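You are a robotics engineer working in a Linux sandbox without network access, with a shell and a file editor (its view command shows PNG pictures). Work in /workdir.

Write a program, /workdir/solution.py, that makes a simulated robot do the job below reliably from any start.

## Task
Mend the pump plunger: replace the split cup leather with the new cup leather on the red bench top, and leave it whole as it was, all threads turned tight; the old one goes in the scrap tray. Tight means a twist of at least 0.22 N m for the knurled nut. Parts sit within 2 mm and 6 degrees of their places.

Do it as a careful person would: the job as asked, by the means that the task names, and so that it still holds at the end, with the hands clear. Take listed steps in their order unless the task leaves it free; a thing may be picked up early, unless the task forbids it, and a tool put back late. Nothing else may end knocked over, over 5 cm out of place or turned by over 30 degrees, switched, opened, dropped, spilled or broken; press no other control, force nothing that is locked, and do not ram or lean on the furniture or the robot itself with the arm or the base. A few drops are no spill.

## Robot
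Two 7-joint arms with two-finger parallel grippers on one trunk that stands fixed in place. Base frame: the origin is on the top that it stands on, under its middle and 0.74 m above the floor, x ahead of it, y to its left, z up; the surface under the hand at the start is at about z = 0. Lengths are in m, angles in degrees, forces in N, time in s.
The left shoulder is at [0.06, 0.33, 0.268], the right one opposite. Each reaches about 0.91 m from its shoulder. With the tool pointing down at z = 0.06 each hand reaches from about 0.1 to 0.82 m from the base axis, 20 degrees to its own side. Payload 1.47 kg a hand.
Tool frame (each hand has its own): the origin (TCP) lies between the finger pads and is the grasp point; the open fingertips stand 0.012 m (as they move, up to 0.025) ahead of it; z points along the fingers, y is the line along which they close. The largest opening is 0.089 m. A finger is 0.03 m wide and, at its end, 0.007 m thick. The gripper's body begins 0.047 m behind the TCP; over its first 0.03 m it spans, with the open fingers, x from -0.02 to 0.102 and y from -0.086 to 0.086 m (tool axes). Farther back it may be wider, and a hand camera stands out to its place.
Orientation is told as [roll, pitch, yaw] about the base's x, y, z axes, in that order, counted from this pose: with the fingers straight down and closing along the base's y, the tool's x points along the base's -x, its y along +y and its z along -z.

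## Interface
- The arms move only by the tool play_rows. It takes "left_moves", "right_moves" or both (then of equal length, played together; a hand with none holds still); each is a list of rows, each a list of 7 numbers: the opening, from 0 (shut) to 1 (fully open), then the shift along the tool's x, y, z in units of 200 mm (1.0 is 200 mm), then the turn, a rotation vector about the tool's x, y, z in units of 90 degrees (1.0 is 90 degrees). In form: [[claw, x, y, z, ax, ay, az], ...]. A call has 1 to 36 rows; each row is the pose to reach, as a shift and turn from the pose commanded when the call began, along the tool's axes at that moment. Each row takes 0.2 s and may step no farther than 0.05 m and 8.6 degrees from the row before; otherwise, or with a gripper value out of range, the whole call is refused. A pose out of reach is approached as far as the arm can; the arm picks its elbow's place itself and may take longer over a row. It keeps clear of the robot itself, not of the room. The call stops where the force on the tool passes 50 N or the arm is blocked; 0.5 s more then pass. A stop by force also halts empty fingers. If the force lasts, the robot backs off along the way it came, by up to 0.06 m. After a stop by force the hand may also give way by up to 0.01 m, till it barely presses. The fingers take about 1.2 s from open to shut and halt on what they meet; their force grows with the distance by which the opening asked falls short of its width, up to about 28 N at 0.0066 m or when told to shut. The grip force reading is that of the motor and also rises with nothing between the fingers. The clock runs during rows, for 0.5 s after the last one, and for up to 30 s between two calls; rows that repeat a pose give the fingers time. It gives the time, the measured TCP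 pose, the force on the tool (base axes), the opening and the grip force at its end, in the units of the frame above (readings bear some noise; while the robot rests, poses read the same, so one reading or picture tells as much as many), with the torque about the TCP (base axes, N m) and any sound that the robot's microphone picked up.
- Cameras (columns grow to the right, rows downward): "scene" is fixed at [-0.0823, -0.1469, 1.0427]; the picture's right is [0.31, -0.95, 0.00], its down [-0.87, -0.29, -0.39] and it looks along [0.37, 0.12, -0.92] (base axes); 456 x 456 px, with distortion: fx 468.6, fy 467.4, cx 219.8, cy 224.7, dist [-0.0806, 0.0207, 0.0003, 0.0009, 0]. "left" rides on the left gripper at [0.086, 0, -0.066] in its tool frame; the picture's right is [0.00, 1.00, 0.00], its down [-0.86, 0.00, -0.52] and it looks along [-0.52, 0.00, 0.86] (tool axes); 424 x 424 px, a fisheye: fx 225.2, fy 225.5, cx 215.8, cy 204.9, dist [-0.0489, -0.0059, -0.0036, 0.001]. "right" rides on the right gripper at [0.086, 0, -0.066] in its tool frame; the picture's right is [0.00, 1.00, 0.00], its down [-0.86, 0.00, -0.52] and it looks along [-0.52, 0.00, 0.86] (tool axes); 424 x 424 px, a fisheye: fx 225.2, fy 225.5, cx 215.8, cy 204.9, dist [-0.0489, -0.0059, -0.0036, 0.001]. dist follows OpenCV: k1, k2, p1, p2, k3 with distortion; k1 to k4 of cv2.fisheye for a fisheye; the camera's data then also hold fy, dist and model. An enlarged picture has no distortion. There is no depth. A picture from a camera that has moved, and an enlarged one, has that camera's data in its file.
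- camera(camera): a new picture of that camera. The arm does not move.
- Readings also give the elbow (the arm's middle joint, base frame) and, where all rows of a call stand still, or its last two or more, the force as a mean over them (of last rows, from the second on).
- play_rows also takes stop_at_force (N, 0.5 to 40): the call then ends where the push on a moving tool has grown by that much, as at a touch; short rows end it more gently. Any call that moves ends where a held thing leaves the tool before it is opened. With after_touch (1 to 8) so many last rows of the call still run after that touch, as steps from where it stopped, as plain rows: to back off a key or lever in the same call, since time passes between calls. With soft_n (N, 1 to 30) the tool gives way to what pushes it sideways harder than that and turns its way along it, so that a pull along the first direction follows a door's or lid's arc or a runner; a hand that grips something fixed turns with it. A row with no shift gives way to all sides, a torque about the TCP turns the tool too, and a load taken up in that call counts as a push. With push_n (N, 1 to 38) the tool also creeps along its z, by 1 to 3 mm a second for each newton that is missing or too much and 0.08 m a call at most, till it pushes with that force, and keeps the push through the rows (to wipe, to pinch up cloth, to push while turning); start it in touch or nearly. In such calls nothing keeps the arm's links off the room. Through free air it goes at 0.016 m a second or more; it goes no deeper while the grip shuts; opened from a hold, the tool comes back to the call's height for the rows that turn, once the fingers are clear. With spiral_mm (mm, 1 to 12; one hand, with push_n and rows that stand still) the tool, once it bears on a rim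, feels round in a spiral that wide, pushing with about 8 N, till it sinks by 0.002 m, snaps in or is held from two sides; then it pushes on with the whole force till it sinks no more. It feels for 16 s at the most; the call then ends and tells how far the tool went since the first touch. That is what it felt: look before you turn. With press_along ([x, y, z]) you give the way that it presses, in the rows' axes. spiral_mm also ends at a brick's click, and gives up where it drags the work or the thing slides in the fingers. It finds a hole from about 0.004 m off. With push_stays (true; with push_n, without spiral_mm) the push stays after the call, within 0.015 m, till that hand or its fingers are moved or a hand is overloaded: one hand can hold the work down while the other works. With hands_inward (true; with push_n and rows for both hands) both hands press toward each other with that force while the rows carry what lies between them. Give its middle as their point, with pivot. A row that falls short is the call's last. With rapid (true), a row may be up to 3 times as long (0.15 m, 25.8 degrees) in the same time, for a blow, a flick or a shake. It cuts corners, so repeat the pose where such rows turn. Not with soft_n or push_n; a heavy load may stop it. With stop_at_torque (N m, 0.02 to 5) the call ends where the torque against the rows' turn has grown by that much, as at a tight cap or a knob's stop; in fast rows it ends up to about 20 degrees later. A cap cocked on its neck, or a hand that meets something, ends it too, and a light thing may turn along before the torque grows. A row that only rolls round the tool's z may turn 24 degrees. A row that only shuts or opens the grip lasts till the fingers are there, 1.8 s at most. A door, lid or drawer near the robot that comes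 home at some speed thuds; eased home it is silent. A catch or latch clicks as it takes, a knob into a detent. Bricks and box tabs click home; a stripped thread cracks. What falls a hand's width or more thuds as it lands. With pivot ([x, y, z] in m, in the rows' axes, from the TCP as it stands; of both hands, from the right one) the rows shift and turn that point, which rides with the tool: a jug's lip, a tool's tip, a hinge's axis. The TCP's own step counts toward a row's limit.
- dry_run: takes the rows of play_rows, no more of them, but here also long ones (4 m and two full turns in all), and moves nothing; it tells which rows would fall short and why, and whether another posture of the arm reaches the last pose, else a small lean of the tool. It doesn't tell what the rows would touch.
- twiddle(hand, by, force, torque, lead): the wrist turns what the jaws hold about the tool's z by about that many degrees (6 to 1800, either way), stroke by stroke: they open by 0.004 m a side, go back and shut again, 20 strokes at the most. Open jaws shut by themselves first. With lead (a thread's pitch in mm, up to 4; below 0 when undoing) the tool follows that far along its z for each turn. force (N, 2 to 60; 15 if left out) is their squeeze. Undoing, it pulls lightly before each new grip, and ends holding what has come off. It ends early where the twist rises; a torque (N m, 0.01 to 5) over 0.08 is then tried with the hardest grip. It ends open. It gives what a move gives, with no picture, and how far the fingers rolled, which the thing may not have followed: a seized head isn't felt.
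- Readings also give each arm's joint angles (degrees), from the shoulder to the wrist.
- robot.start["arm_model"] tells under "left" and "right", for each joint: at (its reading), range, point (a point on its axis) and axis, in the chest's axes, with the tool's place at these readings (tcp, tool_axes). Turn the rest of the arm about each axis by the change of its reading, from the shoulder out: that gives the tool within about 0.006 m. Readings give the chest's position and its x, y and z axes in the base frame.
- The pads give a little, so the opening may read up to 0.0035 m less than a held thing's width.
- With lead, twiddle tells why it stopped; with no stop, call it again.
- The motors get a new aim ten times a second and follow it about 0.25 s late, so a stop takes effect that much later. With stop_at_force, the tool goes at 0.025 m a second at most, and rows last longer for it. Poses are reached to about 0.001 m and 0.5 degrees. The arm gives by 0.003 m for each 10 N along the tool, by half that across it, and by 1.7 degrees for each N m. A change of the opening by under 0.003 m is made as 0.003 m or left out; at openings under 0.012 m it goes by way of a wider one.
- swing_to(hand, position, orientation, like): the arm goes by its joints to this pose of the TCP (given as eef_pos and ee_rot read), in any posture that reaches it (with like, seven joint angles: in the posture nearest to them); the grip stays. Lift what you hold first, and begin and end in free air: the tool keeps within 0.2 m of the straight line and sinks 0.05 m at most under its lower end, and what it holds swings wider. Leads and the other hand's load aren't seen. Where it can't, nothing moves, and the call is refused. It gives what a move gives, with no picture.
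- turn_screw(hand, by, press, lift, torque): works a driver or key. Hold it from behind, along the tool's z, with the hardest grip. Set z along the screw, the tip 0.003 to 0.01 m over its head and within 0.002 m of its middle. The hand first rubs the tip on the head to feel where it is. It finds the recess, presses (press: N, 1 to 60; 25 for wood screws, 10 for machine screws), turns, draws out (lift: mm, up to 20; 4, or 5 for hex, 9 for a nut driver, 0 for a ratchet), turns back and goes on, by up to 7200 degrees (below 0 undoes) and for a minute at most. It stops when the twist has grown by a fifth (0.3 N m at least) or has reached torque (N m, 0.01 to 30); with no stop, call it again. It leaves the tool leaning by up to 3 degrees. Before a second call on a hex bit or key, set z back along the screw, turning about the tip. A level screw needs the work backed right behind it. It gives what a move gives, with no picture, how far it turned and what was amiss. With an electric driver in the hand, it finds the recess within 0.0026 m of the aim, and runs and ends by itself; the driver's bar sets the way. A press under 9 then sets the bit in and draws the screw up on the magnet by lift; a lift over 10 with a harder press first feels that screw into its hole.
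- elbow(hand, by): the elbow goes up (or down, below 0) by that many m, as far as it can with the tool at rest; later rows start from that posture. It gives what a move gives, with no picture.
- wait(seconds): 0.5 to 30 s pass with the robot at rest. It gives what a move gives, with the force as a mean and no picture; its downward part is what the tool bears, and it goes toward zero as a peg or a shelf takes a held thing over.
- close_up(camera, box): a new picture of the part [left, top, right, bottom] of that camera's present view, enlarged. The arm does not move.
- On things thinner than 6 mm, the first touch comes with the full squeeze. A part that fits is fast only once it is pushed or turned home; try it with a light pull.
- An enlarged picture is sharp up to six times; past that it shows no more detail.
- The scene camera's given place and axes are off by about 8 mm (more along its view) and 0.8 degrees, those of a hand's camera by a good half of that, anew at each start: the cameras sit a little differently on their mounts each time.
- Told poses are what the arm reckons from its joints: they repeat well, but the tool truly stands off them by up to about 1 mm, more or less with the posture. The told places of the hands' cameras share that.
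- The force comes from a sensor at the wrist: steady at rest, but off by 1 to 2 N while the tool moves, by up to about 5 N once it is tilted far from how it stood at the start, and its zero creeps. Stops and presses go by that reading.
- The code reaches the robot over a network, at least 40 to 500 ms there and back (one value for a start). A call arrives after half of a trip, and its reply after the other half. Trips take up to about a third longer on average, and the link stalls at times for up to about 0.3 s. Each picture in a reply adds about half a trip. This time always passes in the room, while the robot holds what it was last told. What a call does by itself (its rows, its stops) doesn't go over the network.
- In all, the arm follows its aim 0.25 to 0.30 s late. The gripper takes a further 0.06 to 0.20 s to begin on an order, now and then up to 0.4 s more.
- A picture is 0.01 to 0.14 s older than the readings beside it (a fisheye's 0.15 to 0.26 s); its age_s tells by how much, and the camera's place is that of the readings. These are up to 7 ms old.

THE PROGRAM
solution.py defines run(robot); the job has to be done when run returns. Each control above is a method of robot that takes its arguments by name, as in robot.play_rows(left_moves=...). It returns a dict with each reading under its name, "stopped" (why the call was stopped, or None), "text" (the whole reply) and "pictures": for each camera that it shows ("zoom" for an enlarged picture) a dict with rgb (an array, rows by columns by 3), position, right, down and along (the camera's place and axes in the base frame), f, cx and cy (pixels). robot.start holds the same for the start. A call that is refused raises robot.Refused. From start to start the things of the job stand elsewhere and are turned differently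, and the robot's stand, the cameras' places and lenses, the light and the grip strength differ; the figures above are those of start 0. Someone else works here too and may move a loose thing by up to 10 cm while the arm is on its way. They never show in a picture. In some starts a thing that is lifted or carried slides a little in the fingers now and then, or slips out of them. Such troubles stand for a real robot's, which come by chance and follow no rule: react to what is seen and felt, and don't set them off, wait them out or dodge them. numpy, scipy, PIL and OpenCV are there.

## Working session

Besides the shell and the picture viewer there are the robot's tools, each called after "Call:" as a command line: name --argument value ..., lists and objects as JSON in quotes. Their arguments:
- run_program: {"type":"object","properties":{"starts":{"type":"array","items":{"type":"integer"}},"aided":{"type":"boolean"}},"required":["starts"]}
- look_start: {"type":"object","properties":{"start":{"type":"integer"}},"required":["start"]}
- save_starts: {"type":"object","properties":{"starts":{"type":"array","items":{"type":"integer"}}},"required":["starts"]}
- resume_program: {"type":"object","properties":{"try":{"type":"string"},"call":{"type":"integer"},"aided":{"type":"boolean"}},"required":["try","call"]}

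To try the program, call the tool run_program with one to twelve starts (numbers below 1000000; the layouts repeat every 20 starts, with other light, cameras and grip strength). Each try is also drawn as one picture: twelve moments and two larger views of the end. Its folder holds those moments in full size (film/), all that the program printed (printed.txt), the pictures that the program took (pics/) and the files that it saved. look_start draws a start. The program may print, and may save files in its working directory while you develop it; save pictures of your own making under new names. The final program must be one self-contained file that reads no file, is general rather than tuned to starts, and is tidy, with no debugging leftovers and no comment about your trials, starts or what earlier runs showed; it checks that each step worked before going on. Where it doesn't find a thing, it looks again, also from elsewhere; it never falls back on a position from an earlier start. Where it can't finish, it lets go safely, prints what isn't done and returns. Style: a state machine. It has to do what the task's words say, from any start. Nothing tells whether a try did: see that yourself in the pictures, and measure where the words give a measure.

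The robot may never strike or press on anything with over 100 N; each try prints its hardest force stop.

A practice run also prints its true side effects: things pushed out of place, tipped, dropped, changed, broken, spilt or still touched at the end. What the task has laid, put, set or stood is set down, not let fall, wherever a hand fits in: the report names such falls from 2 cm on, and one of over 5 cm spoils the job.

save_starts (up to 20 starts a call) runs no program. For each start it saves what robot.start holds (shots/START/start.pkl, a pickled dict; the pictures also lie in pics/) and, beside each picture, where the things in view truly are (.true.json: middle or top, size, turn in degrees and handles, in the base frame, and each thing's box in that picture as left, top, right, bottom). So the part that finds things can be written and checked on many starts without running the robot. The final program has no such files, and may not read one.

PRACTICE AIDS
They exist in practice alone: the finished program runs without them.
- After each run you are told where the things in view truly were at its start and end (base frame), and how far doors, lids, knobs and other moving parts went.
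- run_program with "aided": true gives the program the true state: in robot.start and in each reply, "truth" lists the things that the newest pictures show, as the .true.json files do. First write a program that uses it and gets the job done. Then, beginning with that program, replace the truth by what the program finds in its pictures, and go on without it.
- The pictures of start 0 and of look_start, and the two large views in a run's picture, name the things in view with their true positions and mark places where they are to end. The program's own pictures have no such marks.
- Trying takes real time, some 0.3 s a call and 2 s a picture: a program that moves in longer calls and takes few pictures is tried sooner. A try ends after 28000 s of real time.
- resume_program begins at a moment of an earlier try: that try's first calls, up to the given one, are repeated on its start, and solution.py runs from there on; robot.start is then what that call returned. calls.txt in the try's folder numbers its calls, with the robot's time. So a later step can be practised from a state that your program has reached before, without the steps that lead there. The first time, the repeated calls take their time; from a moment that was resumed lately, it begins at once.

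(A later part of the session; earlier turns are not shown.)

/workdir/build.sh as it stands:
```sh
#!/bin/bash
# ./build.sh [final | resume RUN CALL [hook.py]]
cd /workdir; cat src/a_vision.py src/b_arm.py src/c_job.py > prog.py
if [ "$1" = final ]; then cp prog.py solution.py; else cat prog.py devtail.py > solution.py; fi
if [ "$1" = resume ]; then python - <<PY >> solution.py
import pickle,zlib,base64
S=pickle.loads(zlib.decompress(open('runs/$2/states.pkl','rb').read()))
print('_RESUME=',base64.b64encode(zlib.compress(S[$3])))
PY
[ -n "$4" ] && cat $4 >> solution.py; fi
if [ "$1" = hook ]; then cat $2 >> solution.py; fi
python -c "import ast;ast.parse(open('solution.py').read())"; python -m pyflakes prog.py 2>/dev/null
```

Call:
run_program --starts '[81020,81040]' --aided true

```text
start 81020: the program ran to its end; ended at 957 s after 523 calls; force stops 0; side effects: none; picture: runs/047_start81020/film.png
truly, at the start (base frame, m): cup leather middle [0.078, 0.111, 0.008], turned 87.0 degrees; brass spacer middle [0.22, -0.05, 0.085], turned -90.0 degrees; cup leather middle [0.22, -0.05, 0.094], turned -90.0 degrees; iron follower middle [0.22, -0.05, 0.109], turned -90.0 degrees; fibre washer middle [0.22, -0.05, 0.119], turned -90.0 degrees; knurled nut middle [0.22, -0.05, 0.129], turned -90.0 degrees; split cup leather middle [0.22, -0.05, 0.064], turned -90.0 degrees; plunger scrap top [0.23, -0.25, 0.004], turned -90.0 degrees; plunger leaflet middle [0.501, 0.054, 0.133], turned -97.0 degrees; scrap tray middle [0.23, -0.25, 0.014], turned -90.0 degrees
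truly, at the end (base frame, m): cup leather middle [0.22, -0.05, 0.064], turned 13.0 degrees; brass spacer middle [0.22, -0.05, 0.085], turned -91.0 degrees; cup leather middle [0.22, -0.05, 0.094], turned -51.0 degrees; iron follower middle [0.22, -0.05, 0.109], turned 82.0 degrees; fibre washer middle [0.22, -0.049, 0.119], turned -95.0 degrees; knurled nut middle [0.22, -0.05, 0.129], turned 52.0 degrees; split cup leather middle [0.232, -0.245, 0.012], turned 83.0 degrees; plunger scrap top [0.23, -0.25, 0.004], turned -90.0 degrees; scrap tray middle [0.23, -0.25, 0.014], turned -90.0 degrees; plunger leaflet middle [0.501, 0.054, 0.133], turned -97.0 degrees
BALK SCRAP split cup leather right
  then SCRAP split cup leather left
BALK FETCH cup leather right
  then FETCH cup leather right
BALK FETCH cup leather right
  then FETCH cup leather left
BALK FETCH iron follower right
  then FETCH iron follower left
The plunger is mended.

start 81040: the program ran to its end; ended at 1057 s after 514 calls; force stops 0; side effects: none; picture: runs/047_start81040/film.png
truly, at the start (base frame, m): cup leather middle [0.078, 0.111, 0.008], turned 87.0 degrees; brass spacer middle [0.22, -0.05, 0.085], turned -90.0 degrees; cup leather middle [0.22, -0.05, 0.094], turned -90.0 degrees; iron follower middle [0.22, -0.05, 0.109], turned -90.0 degrees; fibre washer middle [0.22, -0.05, 0.119], turned -90.0 degrees; knurled nut middle [0.22, -0.05, 0.129], turned -90.0 degrees; split cup leather middle [0.22, -0.05, 0.064], turned -90.0 degrees; plunger scrap top [0.23, -0.25, 0.004], turned -90.0 degrees; plunger leaflet middle [0.501, 0.054, 0.133], turned -97.0 degrees; scrap tray middle [0.23, -0.25, 0.014], turned -90.0 degrees
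truly, at the end (base frame, m): cup leather middle [0.22, -0.05, 0.064], turned 26.0 degrees; cup leather middle [0.22, -0.05, 0.094], turned -93.0 degrees; iron follower middle [0.22, -0.05, 0.109], turned -95.0 degrees; fibre washer middle [0.221, -0.049, 0.119], turned -97.0 degrees; knurled nut middle [0.22, -0.05, 0.129], turned 31.0 degrees; split cup leather middle [0.229, -0.246, 0.012], turned -109.0 degrees; plunger scrap top [0.23, -0.25, 0.004], turned -90.0 degrees; scrap tray middle [0.23, -0.25, 0.014], turned -90.0 degrees; plunger leaflet middle [0.501, 0.054, 0.133], turned -97.0 degrees
BALK SCRAP split cup leather right
  then SCRAP split cup leather right
BALK FETCH cup leather right
  then FETCH cup leather right
BALK FETCH knurled nut right
  then FETCH knurled nut left
The plunger is mended.
```

```bash
cd /workdir; for r in 81020 81040; do n=$(grep -n "would meet" runs/047_start$r/log.txt | grep -v " dry " | head -1 | cut -d: -f1); [ -n "$n" ] && sed -n "$((n-1)),$((n+9))p" runs/047_start$r/log.txt | cut -c1-200; echo; done; sed -i 's/^DROP_ONLY_DISASSEMBLY=.*/DROP_ONLY_DISASSEMBLY=False; DROP_SHARE=0.2; DROP_RANGE=(0.002,0.07); DROP_BUDGET=250/' hooks/drop.py; ./build.sh hook hooks/drop.py
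```

```text
FETCH cup leather @ 250
  251 [428.9]  r p[0.0779, 0.1102, 0.2216] r[-0.1, 0.0, 7.6] F[0.1, 0.1, 0.1] Mz0.0 g0.0884 j[65, -5, 22, 124, 2, 62, -102] T[0.078, 0.111, 0.008] y87 t0   ['right hand out of reach, approached as far
  252 [434.3]  r p[0.2503, -0.1404, 0.1986] r[-0.1, 0.1, -134.7] F[0.2, -0.1, 0.2] Mz0.01 g0.0884 j[34, -41, 10, 156, 7, 64, -7] T[0.342, -0.25, 0.008] y-144 t0    E r-0.1 t-0.5 z-1.4
  253 [436.3]  r p[0.251, -0.1403, 0.3793] r[-0.2, 0.0, -135.2] F[0.1, 0.4, 0.6] Mz0.01 g0.0884 j[32, -40, 8, 126, 5, 94, -6] T[0.342, -0.25, 0.008] y-144 t0    E r0.5 t-0.9 z-0.7
  254 [439.5] swing r p[0.2512, -0.491, 0.4395] r[0.0, 0.2, 19.8] F[0.2, -0.1, 0.1] Mz0.01 g0.0884 j[-43, -38, 2, 115, 1, 104, 119] T[0.342, -0.25, 0.008] y-144 t0   
  255 [442.6] swing l p[0.2502, 0.1395, 0.3801] r[-0.2, -0.2, 134.9] F[0.1, 0.0, 0.1] Mz0.01 g0.0649 j[43, -39, 1, 125, 0, 94, -1] T[0.078, 0.111, 0.008] y87 t0   
   256 dry every row is in reach
  257 [449.8]  l p[0.0777, 0.1104, 0.0794] r[0.0, -0.1, -105.4] F[0.4, 0.1, 0.1] Mz0.0 g0.0649 j[56, -45, 39, 175, 37, 49, 135] T[0.078, 0.111, 0.008] y87 t0    E r-0.3 t0.1 z-0.0
  258 [451.2] elbow l p[0.0781, 0.11, 0.0795] r[0.0, -0.1, -105.4] F[0.3, 0.0, 0.3] Mz0.0 g0.0649 j[80, -39, 7, 177, 7, 42, 156] T[0.078, 0.111, 0.008] y87 t0   ['left hand out of reach, approached as
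   259 close_up
    FIT level cup leather [78.3, 109.9, 8.0] t 0 az 65 exp [77.6, 110.0, 8.0] m 0.96 c 1.0

FETCH cup leather @ 281
  282 [548.3]  r p[0.0781, 0.1108, 0.2213] r[-0.1, 0.2, 7.5] F[0.2, 0.2, 0.0] Mz-0.01 g0.0888 j[81, -5, 6, 124, 1, 61, -100] T[0.078, 0.111, 0.008] y87 t0   ['right hand out of reach, approached as fa
  283 [554.0]  r p[0.2504, -0.1401, 0.1998] r[0.1, 0.1, -134.9] F[0.2, 0.4, 0.1] Mz0.0 g0.0888 j[49, -40, -4, 156, -3, 64, 2] T[0.321, 0.05, 0.008] y-95 t0    E r0.2 t-0.4 z-0.2
  284 [556.3]  r p[0.25, -0.1407, 0.3798] r[0.1, 0.2, -134.9] F[0.1, 0.3, -0.3] Mz0.01 g0.0888 j[49, -40, -2, 126, -2, 94, 2] T[0.321, 0.05, 0.008] y-95 t0    E r-0.5 t-0.5 z-0.2
  285 [559.6] swing r p[0.2514, -0.4906, 0.4399] r[0.0, 0.1, 19.9] F[0.3, 0.3, -0.2] Mz-0.01 g0.0888 j[-43, -38, 2, 115, 1, 104, 118] T[0.321, 0.05, 0.008] y-95 t0   
  286 [563.2] swing l p[0.2499, 0.1398, 0.3797] r[0.0, 0.2, 134.9] F[-0.5, 0.1, 0.3] Mz0.0 g0.0708 j[43, -39, 1, 126, 1, 93, -1] T[0.321, 0.05, 0.008] y-95 t0   
  287 [564.5]  l p[0.2502, 0.1401, 0.3797] r[0.1, 0.3, 135.1] F[-0.5, 0.0, 0.3] Mz0.0 g0.0655 j[43, -39, 1, 126, 1, 93, -1] T[0.321, 0.05, 0.008] y-95 t0   
   288 dry every row is in reach
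  289 [572.0]  l p[0.0784, 0.1116, 0.0792] r[0.2, 0.1, -115.3] F[-0.4, -0.1, 0.3] Mz0.0 g0.0655 j[57, -45, 39, 175, 36, 49, 126] T[0.078, 0.111, 0.008] y87 t0    E r-0.3 t0.3 z-0.2
  290 [573.8] elbow l p[0.0782, 0.1117, 0.0791] r[0.1, 0.1, -115.3] F[-0.4, -0.2, 0.4] Mz-0.01 g0.0655 j[80, -39, 7, 177, 6, 42, 146] T[0.078, 0.111, 0.008] y87 t0   ['left hand out of reach, approach
   291 close_up
```

Call:
run_program --starts '[82000,82002,82003,82005,82007,82009,82011,82012,82014,82016,82018,82019]' --aided true

```text
start 82000: the program ran to its end; ended at 1200 s after 565 calls; force stops 0; side effects: none; picture: runs/048_start82000/film.png
truly, at the start (base frame, m): cup leather middle [0.078, 0.111, 0.008], turned 87.0 degrees; brass spacer middle [0.22, -0.05, 0.085], turned -90.0 degrees; cup leather middle [0.22, -0.05, 0.094], turned -90.0 degrees; iron follower middle [0.22, -0.05, 0.109], turned -90.0 degrees; fibre washer middle [0.22, -0.05, 0.119], turned -90.0 degrees; knurled nut middle [0.22, -0.05, 0.129], turned -90.0 degrees; split cup leather middle [0.22, -0.05, 0.064], turned -90.0 degrees; plunger scrap top [0.23, -0.25, 0.004], turned -90.0 degrees; plunger leaflet middle [0.501, 0.054, 0.133], turned -97.0 degrees; scrap tray middle [0.23, -0.25, 0.014], turned -90.0 degrees
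truly, at the end (base frame, m): cup leather middle [0.22, -0.05, 0.064], turned 119.0 degrees; brass spacer middle [0.22, -0.05, 0.085], turned 62.0 degrees; cup leather middle [0.22, -0.05, 0.094], turned 125.0 degrees; iron follower middle [0.22, -0.05, 0.109], turned -92.0 degrees; fibre washer middle [0.22, -0.049, 0.119], turned 155.0 degrees; knurled nut middle [0.22, -0.05, 0.129], turned 51.0 degrees; split cup leather middle [0.234, -0.243, 0.012], turned -141.0 degrees; plunger scrap top [0.23, -0.25, 0.004], turned -90.0 degrees; scrap tray middle [0.23, -0.25, 0.014], turned -90.0 degrees; plunger leaflet middle [0.501, 0.054, 0.133], turned -97.0 degrees
DROP fibre washer [-109, 72, 2] 180
The fibre washer left the fingers.
DROP cup leather [-104, 96, 11] 172
The cup leather left the fingers.
DROP brass spacer [46, 152, 22] 91
The brass spacer left the fingers.
TURN_OVER was hindered: it found no way there; nothing moved
TURN_OVER was hindered: it found no way there; nothing moved
TURN_OVER was hindered: it found no way there; nothing moved
The brass spacer left the fingers.
DROP fibre washer [-29, -102, 2] 180
The fibre washer left the fingers.
The plunger is mended.

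start 82002: the program ran to its end; ended at 829 s after 510 calls; force stops 0; side effects: none; picture: runs/048_start82002/film.png
truly, at the start (base frame, m): cup leather middle [0.271, 0.262, 0.008], turned -90.0 degrees; brass spacer middle [0.403, 0.234, 0.085], turned -135.0 degrees; cup leather middle [0.403, 0.234, 0.094], turned -135.0 degrees; iron follower middle [0.403, 0.234, 0.109], turned -135.0 degrees; fibre washer middle [0.403, 0.234, 0.119], turned -135.0 degrees; knurled nut middle [0.403, 0.234, 0.129], turned -135.0 degrees; split cup leather middle [0.403, 0.234, 0.064], turned -135.0 degrees; plunger scrap top [0.269, 0.085, 0.004], turned -135.0 degrees; plunger leaflet middle [0.575, 0.071, 0.133], turned -133.0 degrees; scrap tray middle [0.269, 0.085, 0.014], turned -135.0 degrees
truly, at the end (base frame, m): cup leather middle [0.403, 0.234, 0.064], turned -141.0 degrees; brass spacer middle [0.403, 0.234, 0.085], turned -145.0 degrees; cup leather middle [0.403, 0.234, 0.094], turned 48.0 degrees; iron follower middle [0.306, 0.143, 0.025], turned -20.0 degrees; fibre washer middle [0.307, 0.319, 0.002], turned 68.0 degrees; knurled nut middle [0.453, 0.362, 0.008], turned -37.0 degrees; split cup leather middle [0.275, 0.082, 0.012], turned -167.0 degrees; plunger scrap top [0.265, 0.079, 0.004], turned -134.0 degrees; scrap tray middle [0.265, 0.079, 0.014], turned -134.0 degrees; plunger leaflet middle [0.575, 0.071, 0.133], turned -133.0 degrees
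DROP knurled nut [50, 128, 8] 0
The knurled nut left the fingers.
DROP fibre washer [-96, 85, 2] 180
The fibre washer left the fingers.
DROP cup leather [61, -92, 8] 180
The cup leather left the fingers.
DROP iron follower [-97, -91, 25] 64
The iron follower left the fingers.
Stopped: the step FETCH keeps failing. Not done: the plunger is not put together with the new leather, the nut is not known to be tight.

start 82003: the program ran to its end; ended at 202 s after 134 calls; force stops 0; side effects: none; picture: runs/048_start82003/film.png
truly, at the start (base frame, m): cup leather middle [0.193, 0.142, 0.008], turned -172.0 degrees; brass spacer middle [0.17, 0.0, 0.085], turned -90.0 degrees; cup leather middle [0.17, 0.0, 0.094], turned -90.0 degrees; iron follower middle [0.17, 0.0, 0.109], turned -90.0 degrees; fibre washer middle [0.17, 0.0, 0.119], turned -90.0 degrees; knurled nut middle [0.17, 0.0, 0.129], turned -90.0 degrees; split cup leather middle [0.17, 0.0, 0.064], turned -90.0 degrees; plunger scrap top [0.18, -0.2, 0.004], turned -90.0 degrees; plunger leaflet middle [0.49, 0.012, 0.133], turned -105.0 degrees; scrap tray middle [0.18, -0.2, 0.014], turned -90.0 degrees
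truly, at the end (base frame, m): cup leather middle [0.193, 0.142, 0.008], turned -172.0 degrees; cup leather middle [0.17, 0.0, 0.094], turned -90.0 degrees; iron follower middle [0.17, 0.0, 0.11], turned -90.0 degrees; fibre washer middle [0.063, -0.057, 0.002], turned -56.0 degrees; knurled nut middle [0.26, 0.101, 0.008], turned 8.0 degrees; split cup leather middle [0.17, 0.0, 0.064], turned -90.0 degrees; plunger scrap top [0.18, -0.2, 0.004], turned -90.0 degrees; scrap tray middle [0.18, -0.2, 0.014], turned -90.0 degrees; plunger leaflet middle [0.49, 0.012, 0.133], turned -105.0 degrees
DROP fibre washer [-107, -57, 2] 180
The fibre washer left the fingers.
LIFT_OFF was hindered: there is no clear way
LIFT_OFF was hindered: there is no clear way
LIFT_OFF was hindered: there is no clear way
LIFT_OFF was hindered: there is no clear way
LIFT_OFF was hindered: there is no clear way
LIFT_OFF was hindered: there is no clear way
LIFT_OFF was hindered: there is no clear way
LIFT_OFF was hindered: there is no clear way
LIFT_OFF was hindered: there is no clear way
LIFT_OFF was hindered: there is no clear way
LIFT_OFF was hindered: there is no clear way
LIFT_OFF was hindered: there is no clear way
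Stopped: the step LIFT_OFF keeps failing. Not done: the split leather is not in the tray, the plunger is not put together with the new leather, the nut is not known to be tight.

start 82005: the program ran to its end; ended at 688 s after 382 calls; force stops 0; side effects: none; picture: runs/048_start82005/film.png
truly, at the start (base frame, m): cup leather middle [0.377, 0.213, 0.008], turned -169.0 degrees; brass spacer middle [0.262, 0.092, 0.085], turned -135.0 degrees; cup leather middle [0.262, 0.092, 0.094], turned -135.0 degrees; iron follower middle [0.262, 0.092, 0.109], turned -135.0 degrees; fibre washer middle [0.262, 0.092, 0.119], turned -135.0 degrees; knurled nut middle [0.262, 0.092, 0.129], turned -135.0 degrees; split cup leather middle [0.262, 0.092, 0.064], turned -135.0 degrees; plunger scrap top [0.127, -0.057, 0.004], turned -135.0 degrees; plunger leaflet middle [0.566, -0.018, 0.133], turned -156.0 degrees
truly, at the end (base frame, m): cup leather middle [0.262, 0.092, 0.064], turned 171.0 degrees; brass spacer middle [0.262, 0.092, 0.085], turned 17.0 degrees; cup leather middle [0.261, 0.092, 0.094], turned -138.0 degrees; iron follower middle [0.262, 0.092, 0.109], turned -140.0 degrees; fibre washer middle [0.262, 0.091, 0.119], turned -162.0 degrees; knurled nut middle [0.262, 0.092, 0.129], turned 9.0 degrees; split cup leather middle [0.127, -0.06, 0.012], turned -136.0 degrees; plunger scrap top [0.127, -0.057, 0.004], turned -135.0 degrees; scrap tray middle [0.127, -0.057, 0.014], turned -135.0 degrees; plunger leaflet middle [0.566, -0.018, 0.133], turned -156.0 degrees
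The brass spacer left the fingers.
The plunger is mended.

start 82007: the program ran to its end; ended at 676 s after 379 calls; force stops 0; side effects: none; picture: runs/048_start82007/film.png
truly, at the start (base frame, m): cup leather middle [0.112, 0.073, 0.008], turned -53.0 degrees; brass spacer middle [0.22, 0.0, 0.085], turned -90.0 degrees; cup leather middle [0.22, 0.0, 0.094], turned -90.0 degrees; iron follower middle [0.22, 0.0, 0.109], turned -90.0 degrees; fibre washer middle [0.22, 0.0, 0.119], turned -90.0 degrees; knurled nut middle [0.22, 0.0, 0.129], turned -90.0 degrees; split cup leather middle [0.22, 0.0, 0.064], turned -90.0 degrees; plunger scrap top [0.23, -0.2, 0.004], turned -90.0 degrees; plunger leaflet middle [0.512, 0.159, 0.133], turned -90.0 degrees; scrap tray middle [0.23, -0.2, 0.014], turned -90.0 degrees
truly, at the end (base frame, m): cup leather middle [0.22, 0.0, 0.064], turned -51.0 degrees; brass spacer middle [0.22, 0.0, 0.085], turned -82.0 degrees; cup leather middle [0.22, 0.0, 0.094], turned 11.0 degrees; iron follower middle [0.22, 0.0, 0.109], turned -93.0 degrees; fibre washer middle [0.22, 0.001, 0.119], turned 146.0 degrees; knurled nut middle [0.22, 0.0, 0.129], turned 42.0 degrees; split cup leather middle [0.229, -0.198, 0.012], turned -156.0 degrees; plunger scrap top [0.23, -0.2, 0.004], turned -90.0 degrees; scrap tray middle [0.23, -0.2, 0.014], turned -90.0 degrees; plunger leaflet middle [0.512, 0.159, 0.133], turned -90.0 degrees
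DROP fibre washer None None
The fibre washer left the fingers.
DROP cup leather [-154, -70, 8] 0
The cup leather left the fingers.
The plunger is mended.

start 82009: the program ran to its end; ended at 861 s after 552 calls; force stops 5, the hardest at 72 N; side effects: none; picture: runs/048_start82009/film.png
truly, at the start (base frame, m): cup leather middle [0.149, 0.081, 0.008], turned -130.0 degrees; brass spacer middle [0.262, -0.092, 0.085], turned -45.0 degrees; cup leather middle [0.262, -0.092, 0.094], turned -45.0 degrees; iron follower middle [0.262, -0.092, 0.109], turned -45.0 degrees; fibre washer middle [0.262, -0.092, 0.119], turned -45.0 degrees; knurled nut middle [0.262, -0.092, 0.129], turned -45.0 degrees; split cup leather middle [0.262, -0.092, 0.064], turned -45.0 degrees; plunger scrap top [0.41, -0.226, 0.004], turned -45.0 degrees; plunger leaflet middle [0.462, 0.025, 0.133], turned -55.0 degrees; scrap tray middle [0.41, -0.226, 0.014], turned -45.0 degrees
truly, at the end (base frame, m): cup leather middle [0.261, -0.092, 0.064], turned -69.0 degrees; brass spacer middle [0.261, -0.092, 0.085], turned 41.0 degrees; cup leather middle [0.261, -0.092, 0.094], turned -35.0 degrees; iron follower middle [0.262, -0.092, 0.11], turned -25.0 degrees; fibre washer middle [0.261, -0.092, 0.119], turned -46.0 degrees; knurled nut middle [0.262, -0.092, 0.13], turned -36.0 degrees; split cup leather middle [0.412, -0.23, 0.012], turned -59.0 degrees; plunger scrap top [0.41, -0.226, 0.004], turned -45.0 degrees; plunger leaflet middle [0.463, 0.025, 0.133], turned -55.0 degrees; scrap tray middle [0.41, -0.226, 0.014], turned -45.0 degrees
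The iron follower left the fingers.
DROP brass spacer [-166, -24, 18] 12
The brass spacer left the fingers.
DROP brass spacer [173, -45, 22] 91
The brass spacer left the fingers.
The iron follower left the fingers.
START_THREAD was hindered: a pose is out of reach
PARK was hindered: stopped in row 5 (right hand): the force on the tool passed its limit at 59 N (the readings are from after the stop); the commanded pose is now the measured one
PARK was hindered: stopped in row 3 (right hand): the force on the tool passed its limit at 50 N (the readings are from after the stop); the commanded pose is now the measured one
PARK was hindered: stopped in row 5 (right hand): the force on the tool passed its limit at 64 N (the readings are from after the stop); the commanded pose is now the measured one
PARK was hindered: stopped in row 5 (right hand): the force on the tool passed its limit at 72 N (the readings are from after the stop); the commanded pose is now the measured one
The knurled nut left the fingers.
UNSCREW was hindered: a pose is out of reach
TIGHTEN was hindered: a pose is out of reach
TIGHTEN was hindered: a pose is out of reach
TIGHTEN was hindered: a pose is out of reach
TIGHTEN was hindered: a pose is out of reach
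TIGHTEN was hindered: a pose is out of reach
TIGHTEN was hindered: a pose is out of reach
TIGHTEN was hindered: a pose is out of reach
Stopped: the step RECOVER keeps failing. Not done: the nut is not known to be tight.

start 82011: the program ran to its end; ended at 797 s after 450 calls; force stops 0; side effects: none; picture: runs/048_start82011/film.png
truly, at the start (base frame, m): cup leather middle [0.173, 0.289, 0.008], turned -62.0 degrees; brass spacer middle [0.22, 0.05, 0.085], turned -90.0 degrees; cup leather middle [0.22, 0.05, 0.094], turned -90.0 degrees; iron follower middle [0.22, 0.05, 0.109], turned -90.0 degrees; fibre washer middle [0.22, 0.05, 0.119], turned -90.0 degrees; knurled nut middle [0.22, 0.05, 0.129], turned -90.0 degrees; split cup leather middle [0.22, 0.05, 0.064], turned -90.0 degrees; plunger scrap top [0.23, -0.15, 0.004], turned -90.0 degrees; plunger leaflet middle [0.51, 0.078, 0.133], turned -104.0 degrees; scrap tray middle [0.23, -0.15, 0.014], turned -90.0 degrees
truly, at the end (base frame, m): cup leather middle [0.22, 0.05, 0.064], turned -58.0 degrees; brass spacer middle [0.22, 0.05, 0.085], turned -121.0 degrees; cup leather middle [0.22, 0.05, 0.094], turned -92.0 degrees; iron follower middle [0.22, 0.05, 0.109], turned -98.0 degrees; fibre washer middle [0.22, 0.05, 0.119], turned -102.0 degrees; knurled nut middle [0.22, 0.05, 0.129], turned 59.0 degrees; split cup leather middle [0.238, -0.15, 0.012], turned 165.0 degrees; plunger scrap top [0.23, -0.152, 0.004], turned -90.0 degrees; scrap tray middle [0.23, -0.152, 0.014], turned -90.0 degrees; plunger leaflet middle [0.51, 0.078, 0.133], turned -104.0 degrees
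DROP brass spacer [29, 59, 27] 0
The brass spacer left the fingers.
DROP split cup leather [4, -86, 18] 155
The split cup leather left the fingers.
PARK was hindered: a pose is out of reach
The plunger is mended.

start 82012: the program ran to its end; ended at 749 s after 549 calls; force stops 0; side effects: plunger washer on the floor; picture: runs/048_start82012/film.png
truly, at the start (base frame, m): cup leather middle [0.24, -0.012, 0.008], turned -149.0 degrees; brass spacer middle [0.32, -0.15, 0.085], turned -90.0 degrees; cup leather middle [0.32, -0.15, 0.094], turned -90.0 degrees; iron follower middle [0.32, -0.15, 0.109], turned -90.0 degrees; fibre washer middle [0.32, -0.15, 0.119], turned -90.0 degrees; knurled nut middle [0.32, -0.15, 0.129], turned -90.0 degrees; split cup leather middle [0.32, -0.15, 0.064], turned -90.0 degrees; plunger scrap top [0.33, -0.35, 0.004], turned -90.0 degrees; scrap tray middle [0.33, -0.35, 0.014], turned -90.0 degrees; plunger leaflet middle [0.597, -0.185, 0.133], turned -73.0 degrees
truly, at the end (base frame, m): cup leather middle [0.32, -0.15, 0.064], turned 175.0 degrees; brass spacer middle [0.32, -0.15, 0.085], turned -56.0 degrees; cup leather middle [0.32, -0.15, 0.094], turned -90.0 degrees; iron follower middle [0.319, -0.15, 0.11], turned -130.0 degrees; knurled nut middle [0.22, -0.09, 0.008], turned -20.0 degrees; split cup leather middle [0.331, -0.351, 0.012], turned -129.0 degrees; plunger scrap top [0.33, -0.35, 0.004], turned -90.0 degrees; scrap tray middle [0.33, -0.35, 0.014], turned -90.0 degrees; plunger leaflet middle [0.597, -0.185, 0.133], turned -73.0 degrees
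DROP fibre washer [347, 1000, -738] 180
The fibre washer left the fingers.
GAVE UP on fibre washer ([0.667, 0.85, -0.738], 180)
The brass spacer left the fingers.
The iron follower left the fingers.
DROP iron follower [-88, -125, 8] 0
The iron follower left the fingers.
Stopped: no hand can get at the fibre washer. Not done: the plunger is not put together with the new leather, the nut is not known to be tight.

start 82014: the program ran to its end; ended at 681 s after 427 calls; force stops 0; side effects: plunger worn was dropped, not set down; picture: runs/048_start82014/film.png
truly, at the start (base frame, m): cup leather middle [0.252, 0.153, 0.008], turned 45.0 degrees; brass spacer middle [0.27, -0.1, 0.085], turned -90.0 degrees; cup leather middle [0.27, -0.1, 0.094], turned -90.0 degrees; iron follower middle [0.27, -0.1, 0.109], turned -90.0 degrees; fibre washer middle [0.27, -0.1, 0.119], turned -90.0 degrees; knurled nut middle [0.27, -0.1, 0.129], turned -90.0 degrees; split cup leather middle [0.27, -0.1, 0.064], turned -90.0 degrees; plunger scrap top [0.28, -0.3, 0.004], turned -90.0 degrees; plunger leaflet middle [0.545, 0.023, 0.133], turned -73.0 degrees; scrap tray middle [0.28, -0.3, 0.014], turned -90.0 degrees
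truly, at the end (base frame, m): cup leather middle [0.27, -0.1, 0.064], turned 24.0 degrees; brass spacer middle [0.399, -0.056, 0.022], turned -20.0 degrees; cup leather middle [0.381, -0.26, 0.008], turned -135.0 degrees; iron follower middle [0.281, -0.303, 0.012], turned -30.0 degrees; fibre washer middle [0.382, -0.16, 0.002], turned -128.0 degrees; knurled nut middle [0.26, 0.041, 0.008], turned -15.0 degrees; split cup leather middle [0.638, 0.103, 0.01], turned -45.0 degrees; plunger scrap top [0.28, -0.304, 0.004], turned -89.0 degrees; plunger leaflet middle [0.55, 0.027, 0.133], turned -72.0 degrees; scrap tray middle [0.28, -0.304, 0.014], turned -89.0 degrees
DROP knurled nut [-20, -118, 18] 138
The knurled nut left the fingers.
The knurled nut left the fingers.
DROP split cup leather [368, 203, 10] 175
The split cup leather left the fingers.
DROP brass spacer [135, 58, 22] 91
The brass spacer left the fingers.
Stopped: there is no free place for the brass spacer. Not done: the plunger is not put together with the new leather, the nut is not known to be tight.

start 82016: the program ran to its end; ended at 719 s after 406 calls; force stops 0; side effects: none; picture: runs/048_start82016/film.png
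truly, at the start (base frame, m): cup leather middle [0.203, 0.236, 0.008], turned -39.0 degrees; brass spacer middle [0.262, 0.092, 0.085], turned -135.0 degrees; cup leather middle [0.262, 0.092, 0.094], turned -135.0 degrees; iron follower middle [0.262, 0.092, 0.109], turned -135.0 degrees; fibre washer middle [0.262, 0.092, 0.119], turned -135.0 degrees; knurled nut middle [0.262, 0.092, 0.129], turned -135.0 degrees; split cup leather middle [0.262, 0.092, 0.064], turned -135.0 degrees; plunger scrap top [0.127, -0.057, 0.004], turned -135.0 degrees; plunger leaflet middle [0.548, 0.005, 0.133], turned -150.0 degrees
truly, at the end (base frame, m): cup leather middle [0.262, 0.092, 0.064], turned 58.0 degrees; brass spacer middle [0.262, 0.092, 0.085], turned -132.0 degrees; cup leather middle [0.262, 0.092, 0.094], turned -130.0 degrees; iron follower middle [0.262, 0.092, 0.109], turned 178.0 degrees; fibre washer middle [0.261, 0.093, 0.119], turned -136.0 degrees; knurled nut middle [0.262, 0.092, 0.129], turned 7.0 degrees; split cup leather middle [0.114, -0.086, 0.012], turned 131.0 degrees; plunger scrap top [0.132, -0.054, 0.004], turned -135.0 degrees; scrap tray middle [0.132, -0.054, 0.014], turned -135.0 degrees; plunger leaflet middle [0.548, 0.005, 0.133], turned -150.0 degrees
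The brass spacer left the fingers.
DROP iron follower [-115, -137, 12] 0
The iron follower left the fingers.
The plunger is mended.

start 82018: the program ran to its end; ended at 295 s after 165 calls; force stops 0; side effects: none; picture: runs/048_start82018/film.png
truly, at the start (base frame, m): cup leather middle [0.225, 0.262, 0.008], turned 61.0 degrees; brass spacer middle [0.22, 0.1, 0.085], turned -90.0 degrees; cup leather middle [0.22, 0.1, 0.094], turned -90.0 degrees; iron follower middle [0.22, 0.1, 0.109], turned -90.0 degrees; fibre washer middle [0.22, 0.1, 0.119], turned -90.0 degrees; knurled nut middle [0.22, 0.1, 0.129], turned -90.0 degrees; split cup leather middle [0.22, 0.1, 0.064], turned -90.0 degrees; plunger scrap top [0.23, -0.1, 0.004], turned -90.0 degrees; plunger leaflet middle [0.528, 0.278, 0.133], turned -101.0 degrees; scrap tray middle [0.23, -0.1, 0.014], turned -90.0 degrees
truly, at the end (base frame, m): cup leather middle [0.225, 0.262, 0.008], turned 61.0 degrees; brass spacer middle [0.22, 0.1, 0.085], turned -90.0 degrees; cup leather middle [0.183, 0.213, 0.008], turned 124.0 degrees; iron follower middle [0.34, -0.1, 0.008], turned -150.0 degrees; fibre washer middle [0.32, 0.0, 0.002], turned -159.0 degrees; knurled nut middle [0.319, 0.172, 0.008], turned 94.0 degrees; split cup leather middle [0.22, 0.1, 0.064], turned -90.0 degrees; plunger scrap top [0.23, -0.1, 0.004], turned -90.0 degrees; scrap tray middle [0.23, -0.1, 0.014], turned -90.0 degrees; plunger leaflet middle [0.528, 0.278, 0.133], turned -101.0 degrees
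DROP knurled nut [99, 72, 8] 180
The knurled nut left the fingers.
PARK was hindered: a pose is out of reach
RECOVER was hindered: a pose is out of reach
RECOVER was hindered: a pose is out of reach
RECOVER was hindered: a pose is out of reach
RECOVER was hindered: a pose is out of reach
RECOVER was hindered: a pose is out of reach
RECOVER was hindered: a pose is out of reach
RECOVER was hindered: a pose is out of reach
RECOVER was hindered: a pose is out of reach
RECOVER was hindered: a pose is out of reach
RECOVER was hindered: a pose is out of reach
RECOVER was hindered: a pose is out of reach
RECOVER was hindered: a pose is out of reach
The hand could not be taken clear.
Stopped: the step RECOVER keeps failing. Not done: the split leather is not in the tray, the plunger is not put together with the new leather, the nut is not known to be tight.

start 82019: the program ran to its end; ended at 811 s after 446 calls; force stops 0; side effects: plunger spacer on the floor; picture: runs/048_start82019/film.png
truly, at the start (base frame, m): cup leather middle [0.471, 0.197, 0.008], turned 109.0 degrees; brass spacer middle [0.332, 0.163, 0.085], turned -135.0 degrees; cup leather middle [0.332, 0.163, 0.094], turned -135.0 degrees; iron follower middle [0.332, 0.163, 0.109], turned -135.0 degrees; fibre washer middle [0.332, 0.163, 0.119], turned -135.0 degrees; knurled nut middle [0.332, 0.163, 0.129], turned -135.0 degrees; split cup leather middle [0.332, 0.163, 0.064], turned -135.0 degrees; plunger scrap top [0.198, 0.014, 0.004], turned -135.0 degrees; plunger leaflet middle [0.58, 0.065, 0.133], turned -139.0 degrees
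truly, at the end (base frame, m): cup leather middle [0.332, 0.163, 0.064], turned 23.0 degrees; cup leather middle [0.34, 0.363, 0.008], turned -106.0 degrees; iron follower middle [0.386, 0.094, 0.008], turned -142.0 degrees; fibre washer middle [0.452, 0.12, 0.002], turned 121.0 degrees; knurled nut middle [0.4, 0.283, 0.008], turned 0.0 degrees; split cup leather middle [0.196, 0.008, 0.012], turned -150.0 degrees; plunger scrap top [0.198, 0.014, 0.004], turned -135.0 degrees; plunger leaflet middle [0.58, 0.065, 0.133], turned -139.0 degrees; scrap tray middle [0.198, 0.014, 0.014], turned -135.0 degrees
DROP fibre washer [120, -43, 2] 180
The fibre washer left the fingers.
DROP iron follower [54, -69, 8] 180
The iron follower left the fingers.
DROP cup leather [209, 38, 8] 180
The cup leather left the fingers.
DROP brass spacer [-303, 482, -718] 91
The brass spacer left the fingers.
Stopped: the brass spacer is not to be found. Not done: the plunger is not put together with the new leather, the nut is not known to be tight.
```

```bash
cd /workdir; f=runs/048_start82009/log.txt; n=$(grep -n "^START_THREAD" $f | head -1 | cut -d: -f1); sed -n "$((n-16)),$((n+34))p" $f | sed 's/, /,/g; s/  */ /g' | cut -c1-260
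```

```text
 434 dry every row is in reach
 435 [661.7] r p[0.3396,-0.3124,0.0816] r[0.0,-0.1,-146.2] F[0.0,0.0,0.2] Mz0.01 g0.0509 j[-110,-21,102,138,-149,-42,115] T[0.341,-0.312,0.008] y12 t0 E r-0.4 t-0.1 z0.2
 436 [662.7] elbow r p[0.3399,-0.3122,0.0817] r[0.0,0.0,-146.2] F[-0.1,-0.1,0.3] Mz0.01 g0.0504 j[-114,-16,108,137,-156,-40,122] T[0.341,-0.312,0.008] y12 t0 ['right hand out of reach,approached as far as the arm can: row 1']
 437 close_up
 FIT level knurled nut [341.6,-312.2,8.2] t 0 az 30 exp [340.0,-312.3,8.0] m 0.87 c 1.0
 FIT level knurled nut [340.0,-313.3,8.1] t 180 az -137 exp [340.0,-312.3,8.0] m 0.37 c 1.0
 438 [666.2] r p[0.3417,-0.3126,0.0264] r[0.1,-0.1,-146.6] F[0.0,0.0,0.3] Mz0.01 g0.0504 j[-130,-23,122,140,-143,-33,109] T[0.341,-0.312,0.008] y12 t0 [6] E r0.0 t-0.4 z0.0
 439 [667.6] r p[0.3415,-0.3126,0.0262] r[0.1,-0.1,-146.6] F[-0.1,0.2,0.5] Mz0.01 g0.0365 j[-130,-23,122,140,-143,-33,109] T[0.341,-0.312,0.008] y12 t0 
 440 [669.2] r p[0.3418,-0.3126,0.0462] r[0.1,-0.1,-146.6] F[-0.1,0.0,-0.9] Mz0.01 g0.0365 j[-124,-21,117,139,-147,-36,113] T[0.342,-0.312,0.028] y12 t0 [15] E r0.1 t-0.4 z-0.2
FIT knurled nut @ 440
 441 close_up
 FIT held knurled nut [342.9,-312.2,29.0] t 0 az -120 exp [341.8,-312.6,27.8] m 0.81 c 1.0
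 442 [675.1] r p[0.2628,-0.0925,0.1723] r[0.2,0.2,-30.6] F[0.1,-0.1,-0.7] Mz0.01 g0.0365 j[-54,-20,89,125,-156,-58,53] T[0.262,-0.092,0.154] y128 t0 E r0.5 t0.4 z0.1
 443 [676.1] elbow r p[0.2632,-0.0929,0.1718] r[-0.3,-0.1,-30.1] F[-0.2,0.1,-0.8] Mz0.0 g0.0365 j[-55,-16,94,124,-161,-56,58] T[0.262,-0.093,0.154] y128 t0 ['right hand out of reach,approached as far as the arm can: row 1']
 444 [677.0] r p[0.2628,-0.0934,0.1721] r[0.2,0.1,-30.5] F[-0.2,-0.3,-0.5] Mz-0.01 g0.0365 j[-54,-16,92,125,-160,-56,58] T[0.262,-0.093,0.154] y128 t0 E r-0.2 t-0.2 z-0.1
 445 [678.1] elbow r p[0.2629,-0.0931,0.1718] r[0.2,0.1,-30.5] F[0.1,0.0,-0.6] Mz0.01 g0.0365 j[-57,-11,99,124,-167,-55,65] T[0.262,-0.093,0.154] y128 t0 ['right hand out of reach,approached as far as the arm can: row 1']
START_THREAD knurled nut @ 445
 446 [680.4] r p[0.2627,-0.0922,0.1563] r[0.2,0.0,-30.4] F[-1.2,1.7,-1.0] Mz0.01 g0.0365 j[-57,-20,94,126,-156,-55,53] T[0.262,-0.092,0.139] y127 t0 [3] STOP 8 ( E r0.6 t0.7 z0.0
 447 [681.6] r p[0.263,-0.0936,0.1714] r[0.1,0.0,-30.4] F[-0.1,0.0,-0.8] Mz0.0 g0.0365 j[-53,-21,89,125,-155,-58,51] T[0.262,-0.094,0.154] y127 t0 E r-0.2 t-0.5 z0.1
FIT knurled nut @ 447
 448 close_up
 FIT held knurled nut [262.2,-92.9,154.9] t 0 az 129 exp [262.1,-92.8,154.2] m 0.72 c 0.99
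 449 [683.8] r p[0.263,-0.0935,0.1714] r[0.1,0.0,-30.4] F[-0.1,-0.1,-0.9] Mz0.0 g0.0365 j[-53,-21,89,125,-155,-58,51] T[0.262,-0.094,0.154] y127 t0 E r-0.1 t-0.7 z-0.1
 450 [685.0] elbow r p[0.263,-0.0934,0.1715] r[0.1,0.0,-30.4] F[-0.1,0.0,-0.9] Mz0.01 g0.0365 j[-61,-8,105,124,-170,-54,69] T[0.262,-0.093,0.154] y127 t0 ['right hand out of reach,approached as far as the arm can: row 1']
 451 [685.8] r p[0.263,-0.0935,0.1714] r[0.1,0.0,-30.4] F[0.0,0.1,-0.9] Mz0.01 g0.0365 j[-61,-8,105,124,-170,-54,69] T[0.262,-0.094,0.154] y127 t0 E r-0.1 t-0.7 z-0.1
 452 [686.8] elbow r p[0.263,-0.0935,0.1714] r[0.1,0.0,-30.4] F[0.0,0.0,-0.9] Mz0.01 g0.0365 j[-61,-8,105,124,-170,-54,69] T[0.262,-0.094,0.154] y127 t0 ['right hand out of reach,approached as far as the arm can: row 1']
START_THREAD knurled nut @ 452
 453 [689.5] r p[0.2625,-0.0922,0.1558] r[0.1,0.0,-30.3] F[-0.2,1.0,-0.8] Mz0.0 g0.0365 j[-58,-19,95,126,-156,-54,54] T[0.262,-0.092,0.138] y128 t0 [3] STOP 11 E r0.5 t0.6 z0.0
 454 [690.7] r p[0.2625,-0.0928,0.1715] r[0.0,0.0,-30.3] F[-0.1,0.1,-0.8] Mz0.01 g0.0365 j[-54,-21,89,125,-155,-58,52] T[0.262,-0.093,0.154] y128 t0 E r0.1 t0.2 z0.7
FIT knurled nut @ 454
 455 close_up
 FIT held knurled nut [261.7,-92.1,154.9] t 0 az 33 exp [261.7,-92.1,155.0] m 0.7 c 0.99
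 456 [692.5] r p[0.2627,-0.0928,0.1717] r[0.0,0.0,-30.3] F[-0.1,0.1,-0.9] Mz0.01 g0.0365 j[-54,-21,89,125,-155,-58,52] T[0.262,-0.093,0.154] y128 t0 E r0.2 t0.0 z0.1
 457 [693.8] elbow r p[0.2626,-0.0927,0.1718] r[0.0,0.0,-30.3] F[-0.1,-0.3,-0.8] Mz0.01 g0.0365 j[-64,-7,109,124,-172,-54,71] T[0.262,-0.093,0.154] y128 t0 ['right hand out of reach,approached as far as the arm can: row 1']
 458 [694.7] r p[0.2626,-0.0929,0.1717] r[0.0,0.0,-30.3] F[0.0,-0.1,-0.9] Mz0.01 g0.0365 j[-64,-7,109,124,-172,-54,71] T[0.262,-0.093,0.154] y127 t0 E r0.0 t0.1 z0.1
 459 [695.6] elbow r p[0.2626,-0.0929,0.1717] r[0.0,0.0,-30.3] F[-0.1,-0.1,-0.7] Mz0.01 g0.0365 j[-64,-7,109,124,-172,-54,71] T[0.262,-0.093,0.154] y128 t0 ['right hand out of reach,approached as far as the arm can: row 1']
START_THREAD knurled nut @ 459
 460 [698.5] r p[0.2625,-0.092,0.1544] r[0.2,0.0,-30.3] F[0.7,0.8,-3.5] Mz-0.01 g0.0365 j[-61,-14,101,126,-163,-52,61] T[0.262,-0.092,0.137] y127 t0 [3] STOP 11 E r0.7 t0.7 z0.0
 461 [699.3] r p[0.2625,-0.0921,0.1544] r[0.3,0.1,-30.3] F[0.9,2.9,-4.3] Mz-0.01 g0.0365 j[-60,-15,100,126,-162,-53,59] T[0.262,-0.092,0.137] y128 t0 E r0.6 t0.7 z0.5
 462 [704.1] r p[0.2618,-0.0917,0.1533] r[-0.2,0.2,166.9] F[3.2,0.9,-4.6] Mz0.0 g0.0365 j[-63,-66,74,134,-118,-84,175] T[0.262,-0.092,0.136] y-35 t0 [0.2] ["right hand out of reach,approached as far as the arm can: row 21 (row 21: the arm would meet the robot'
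RECOVER knurled nut @ 462
 463 [705.0] r p[0.2618,-0.0916,0.1533] r[-0.1,0.1,166.8] F[2.9,-0.3,-6.6] Mz0.02 g0.0365 j[-63,-66,74,134,-118,-84,175] T[0.262,-0.092,0.136] y-35 t0 [15] E r0.1 t0.1 z-1.3
PARK knurled nut @ 463
 464 dry every row is in reach
 465 [707.1] r p[0.2604,-0.0913,0.1548] r[0.8,0.5,174.8] F[-3.0,0.7,0.4] Mz0.04 g0.0365 j[-62,-66,74,133,-119,-84,168] T[0.262,-0.092,0.136] y-27 t0 stopped in row 5 (right hand): the force on the tool passed its limit at 59 N (the readings are from after the 
RECOVER knurled nut @ 465
PARK knurled nut @ 465
 466 dry right hand would fall short: row 4,5,6,7,8 (row 4: the arm would meet the robot's body; short by 0.016 m a
 467 dry every row is in reach
 468 [709.0] r p[0.2603,-0.0916,0.1572] r[-0.2,0.2,174.7] F[-0.4,0.3,-1.1] Mz-0.02 g0.0365 j[-62,-65,74,133,-119,-84,168] T[0.262,-0.092,0.136] y-28 t0 stopped in row 3 (right hand): the force on the tool passed its limit at 50 N (the readings are from after t
RECOVER knurled nut @ 468
```

```bash
cd /workdir; f=runs/048_start82018/log.txt; n=$(grep -n "^RECOVER" $f | head -1 | cut -d: -f1); sed -n "$((n-16)),$((n+5))p" $f | sed 's/, /,/g; s/  */ /g' | cut -c1-280
```

```text
 140 [258.3] r p[0.3403,-0.0994,0.0248] r[0.1,0.0,-170.4] F[-0.1,-0.1,-0.1] Mz0.0 g0.0655 j[23,6,16,151,-4,24,33] T[0.34,-0.1,0.008] y-150 t0 
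 141 [259.6] r p[0.3399,-0.0996,0.0805] r[0.1,0.0,-170.4] F[0.1,0.1,0.0] Mz0.0 g0.0655 j[23,-5,17,150,2,35,28] T[0.34,-0.1,0.008] y-150 t0 E r-0.1 t0.1 z0.4
DECIDE iron follower @ 141
LIFT_OFF cup leather @ 141
 142 [260.8] r p[0.3402,-0.0994,0.0804] r[0.1,0.0,-170.4] F[0.0,0.1,-0.2] Mz0.0 g0.071 j[23,-5,17,150,2,35,28] T[0.22,0.1,0.094] y-90 t0 
 143 [264.2] r p[0.2201,0.1002,0.1698] r[-0.2,0.0,-110.4] F[-0.1,0.1,-0.1] Mz0.0 g0.071 j[40,2,30,125,-1,53,1] T[0.22,0.1,0.094] y-90 t0 E r-0.1 t-0.1 z-0.2
 144 [267.4] r p[0.22,0.1,0.1106] r[-0.2,0.0,-110.5] F[-0.1,0.0,0.1] Mz0.01 g0.071 j[40,9,29,129,-6,44,4] T[0.22,0.1,0.094] y-90 t0 [8] E r-0.4 t-0.1 z0.2
 145 [269.6] r p[0.2201,0.1002,0.1109] r[-0.2,0.1,-110.5] F[0.0,0.1,0.5] Mz0.01 g0.0538 j[40,9,30,129,-6,44,4] T[0.22,0.1,0.094] y-90 t0 
 146 [271.6] r p[0.2202,0.1004,0.1419] r[-0.2,0.1,-110.6] F[0.1,0.1,-0.1] Mz0.0 g0.0538 j[40,5,30,127,-3,49,2] T[0.22,0.1,0.125] y-90 t0 [15] E r0.1 t-0.1 z0.5
PARK cup leather @ 146
 147 dry every row is in reach
 148 [274.1] r p[0.2201,0.1005,0.1619] r[-0.2,0.0,-110.5] F[0.1,0.0,0.1] Mz0.0 g0.0538 j[40,3,30,126,-2,52,1] T[0.22,0.1,0.145] y-90 t0 E r0.1 t0.0 z0.5
 149 [276.4] r p[0.2028,0.1483,0.1617] r[-0.2,0.1,-110.5] F[0.1,-0.1,0.0] Mz0.0 g0.0538 j[43,11,31,116,-7,54,9] T[0.203,0.148,0.145] y-90 t0 E r0.2 t-0.2 z0.3
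 150 [279.2] r p[0.1927,0.1764,0.1613] r[-0.2,0.1,-110.5] F[0.0,-0.1,-0.1] Mz0.0 g0.0686 j[46,16,32,111,-10,56,13] T[0.183,0.213,0.008] y124 t180 E r0.2 t-0.5 z-0.1
 151 [280.6] r p[0.1928,0.1764,0.1612] r[-0.2,0.1,-110.5] F[0.1,0.0,0.0] Mz0.0 g0.0889 j[46,16,32,111,-10,56,13] T[0.183,0.213,0.008] y124 t180 
 152 [281.6] r p[0.1928,0.1765,0.1861] r[-0.2,0.2,-110.5] F[0.1,-0.2,0.1] Mz0.01 g0.0889 j[46,14,32,109,-8,59,12] T[0.183,0.213,0.008] y124 t180 ['right hand out of reach,approached as far as the arm can: row 1 (row 1: the arm would meet the other arm; sho']
RECOVER cup leather @ 152
 153 [282.6] r p[0.1928,0.1762,0.1857] r[-0.2,0.0,-110.5] F[0.1,0.3,-0.1] Mz0.0 g0.0889 j[46,14,32,109,-8,59,12] T[0.183,0.213,0.008] y124 t180 [20] ['right hand out of reach,approached as far as the arm can: row 1 (row 1: the arm would meet the other arm; sho']
RECOVER cup leather @ 153
 154 [283.7] r p[0.1928,0.1762,0.1858] r[-0.2,0.1,-110.5] F[0.0,0.2,0.3] Mz0.0 g0.0889 j[46,14,32,109,-8,59,12] T[0.183,0.213,0.008] y124 t180 [20] ['right hand out of reach,approached as far as the arm can: row 1 (row 1: the arm would meet the other arm; sho']
RECOVER cup leather @ 154
 155 [284.7] r p[0.1929,0.1762,0.1858] r[-0.2,0.1,-110.5] F[0.2,0.1,-0.1] Mz0.0 g0.0889 j[46,14,32,109,-8,59,12] T[0.183,0.213,0.008] y124 t180 [20] ['right hand out of reach,approached as far as the arm can: row 1 (row 1: the arm would meet the other arm; sho']
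```

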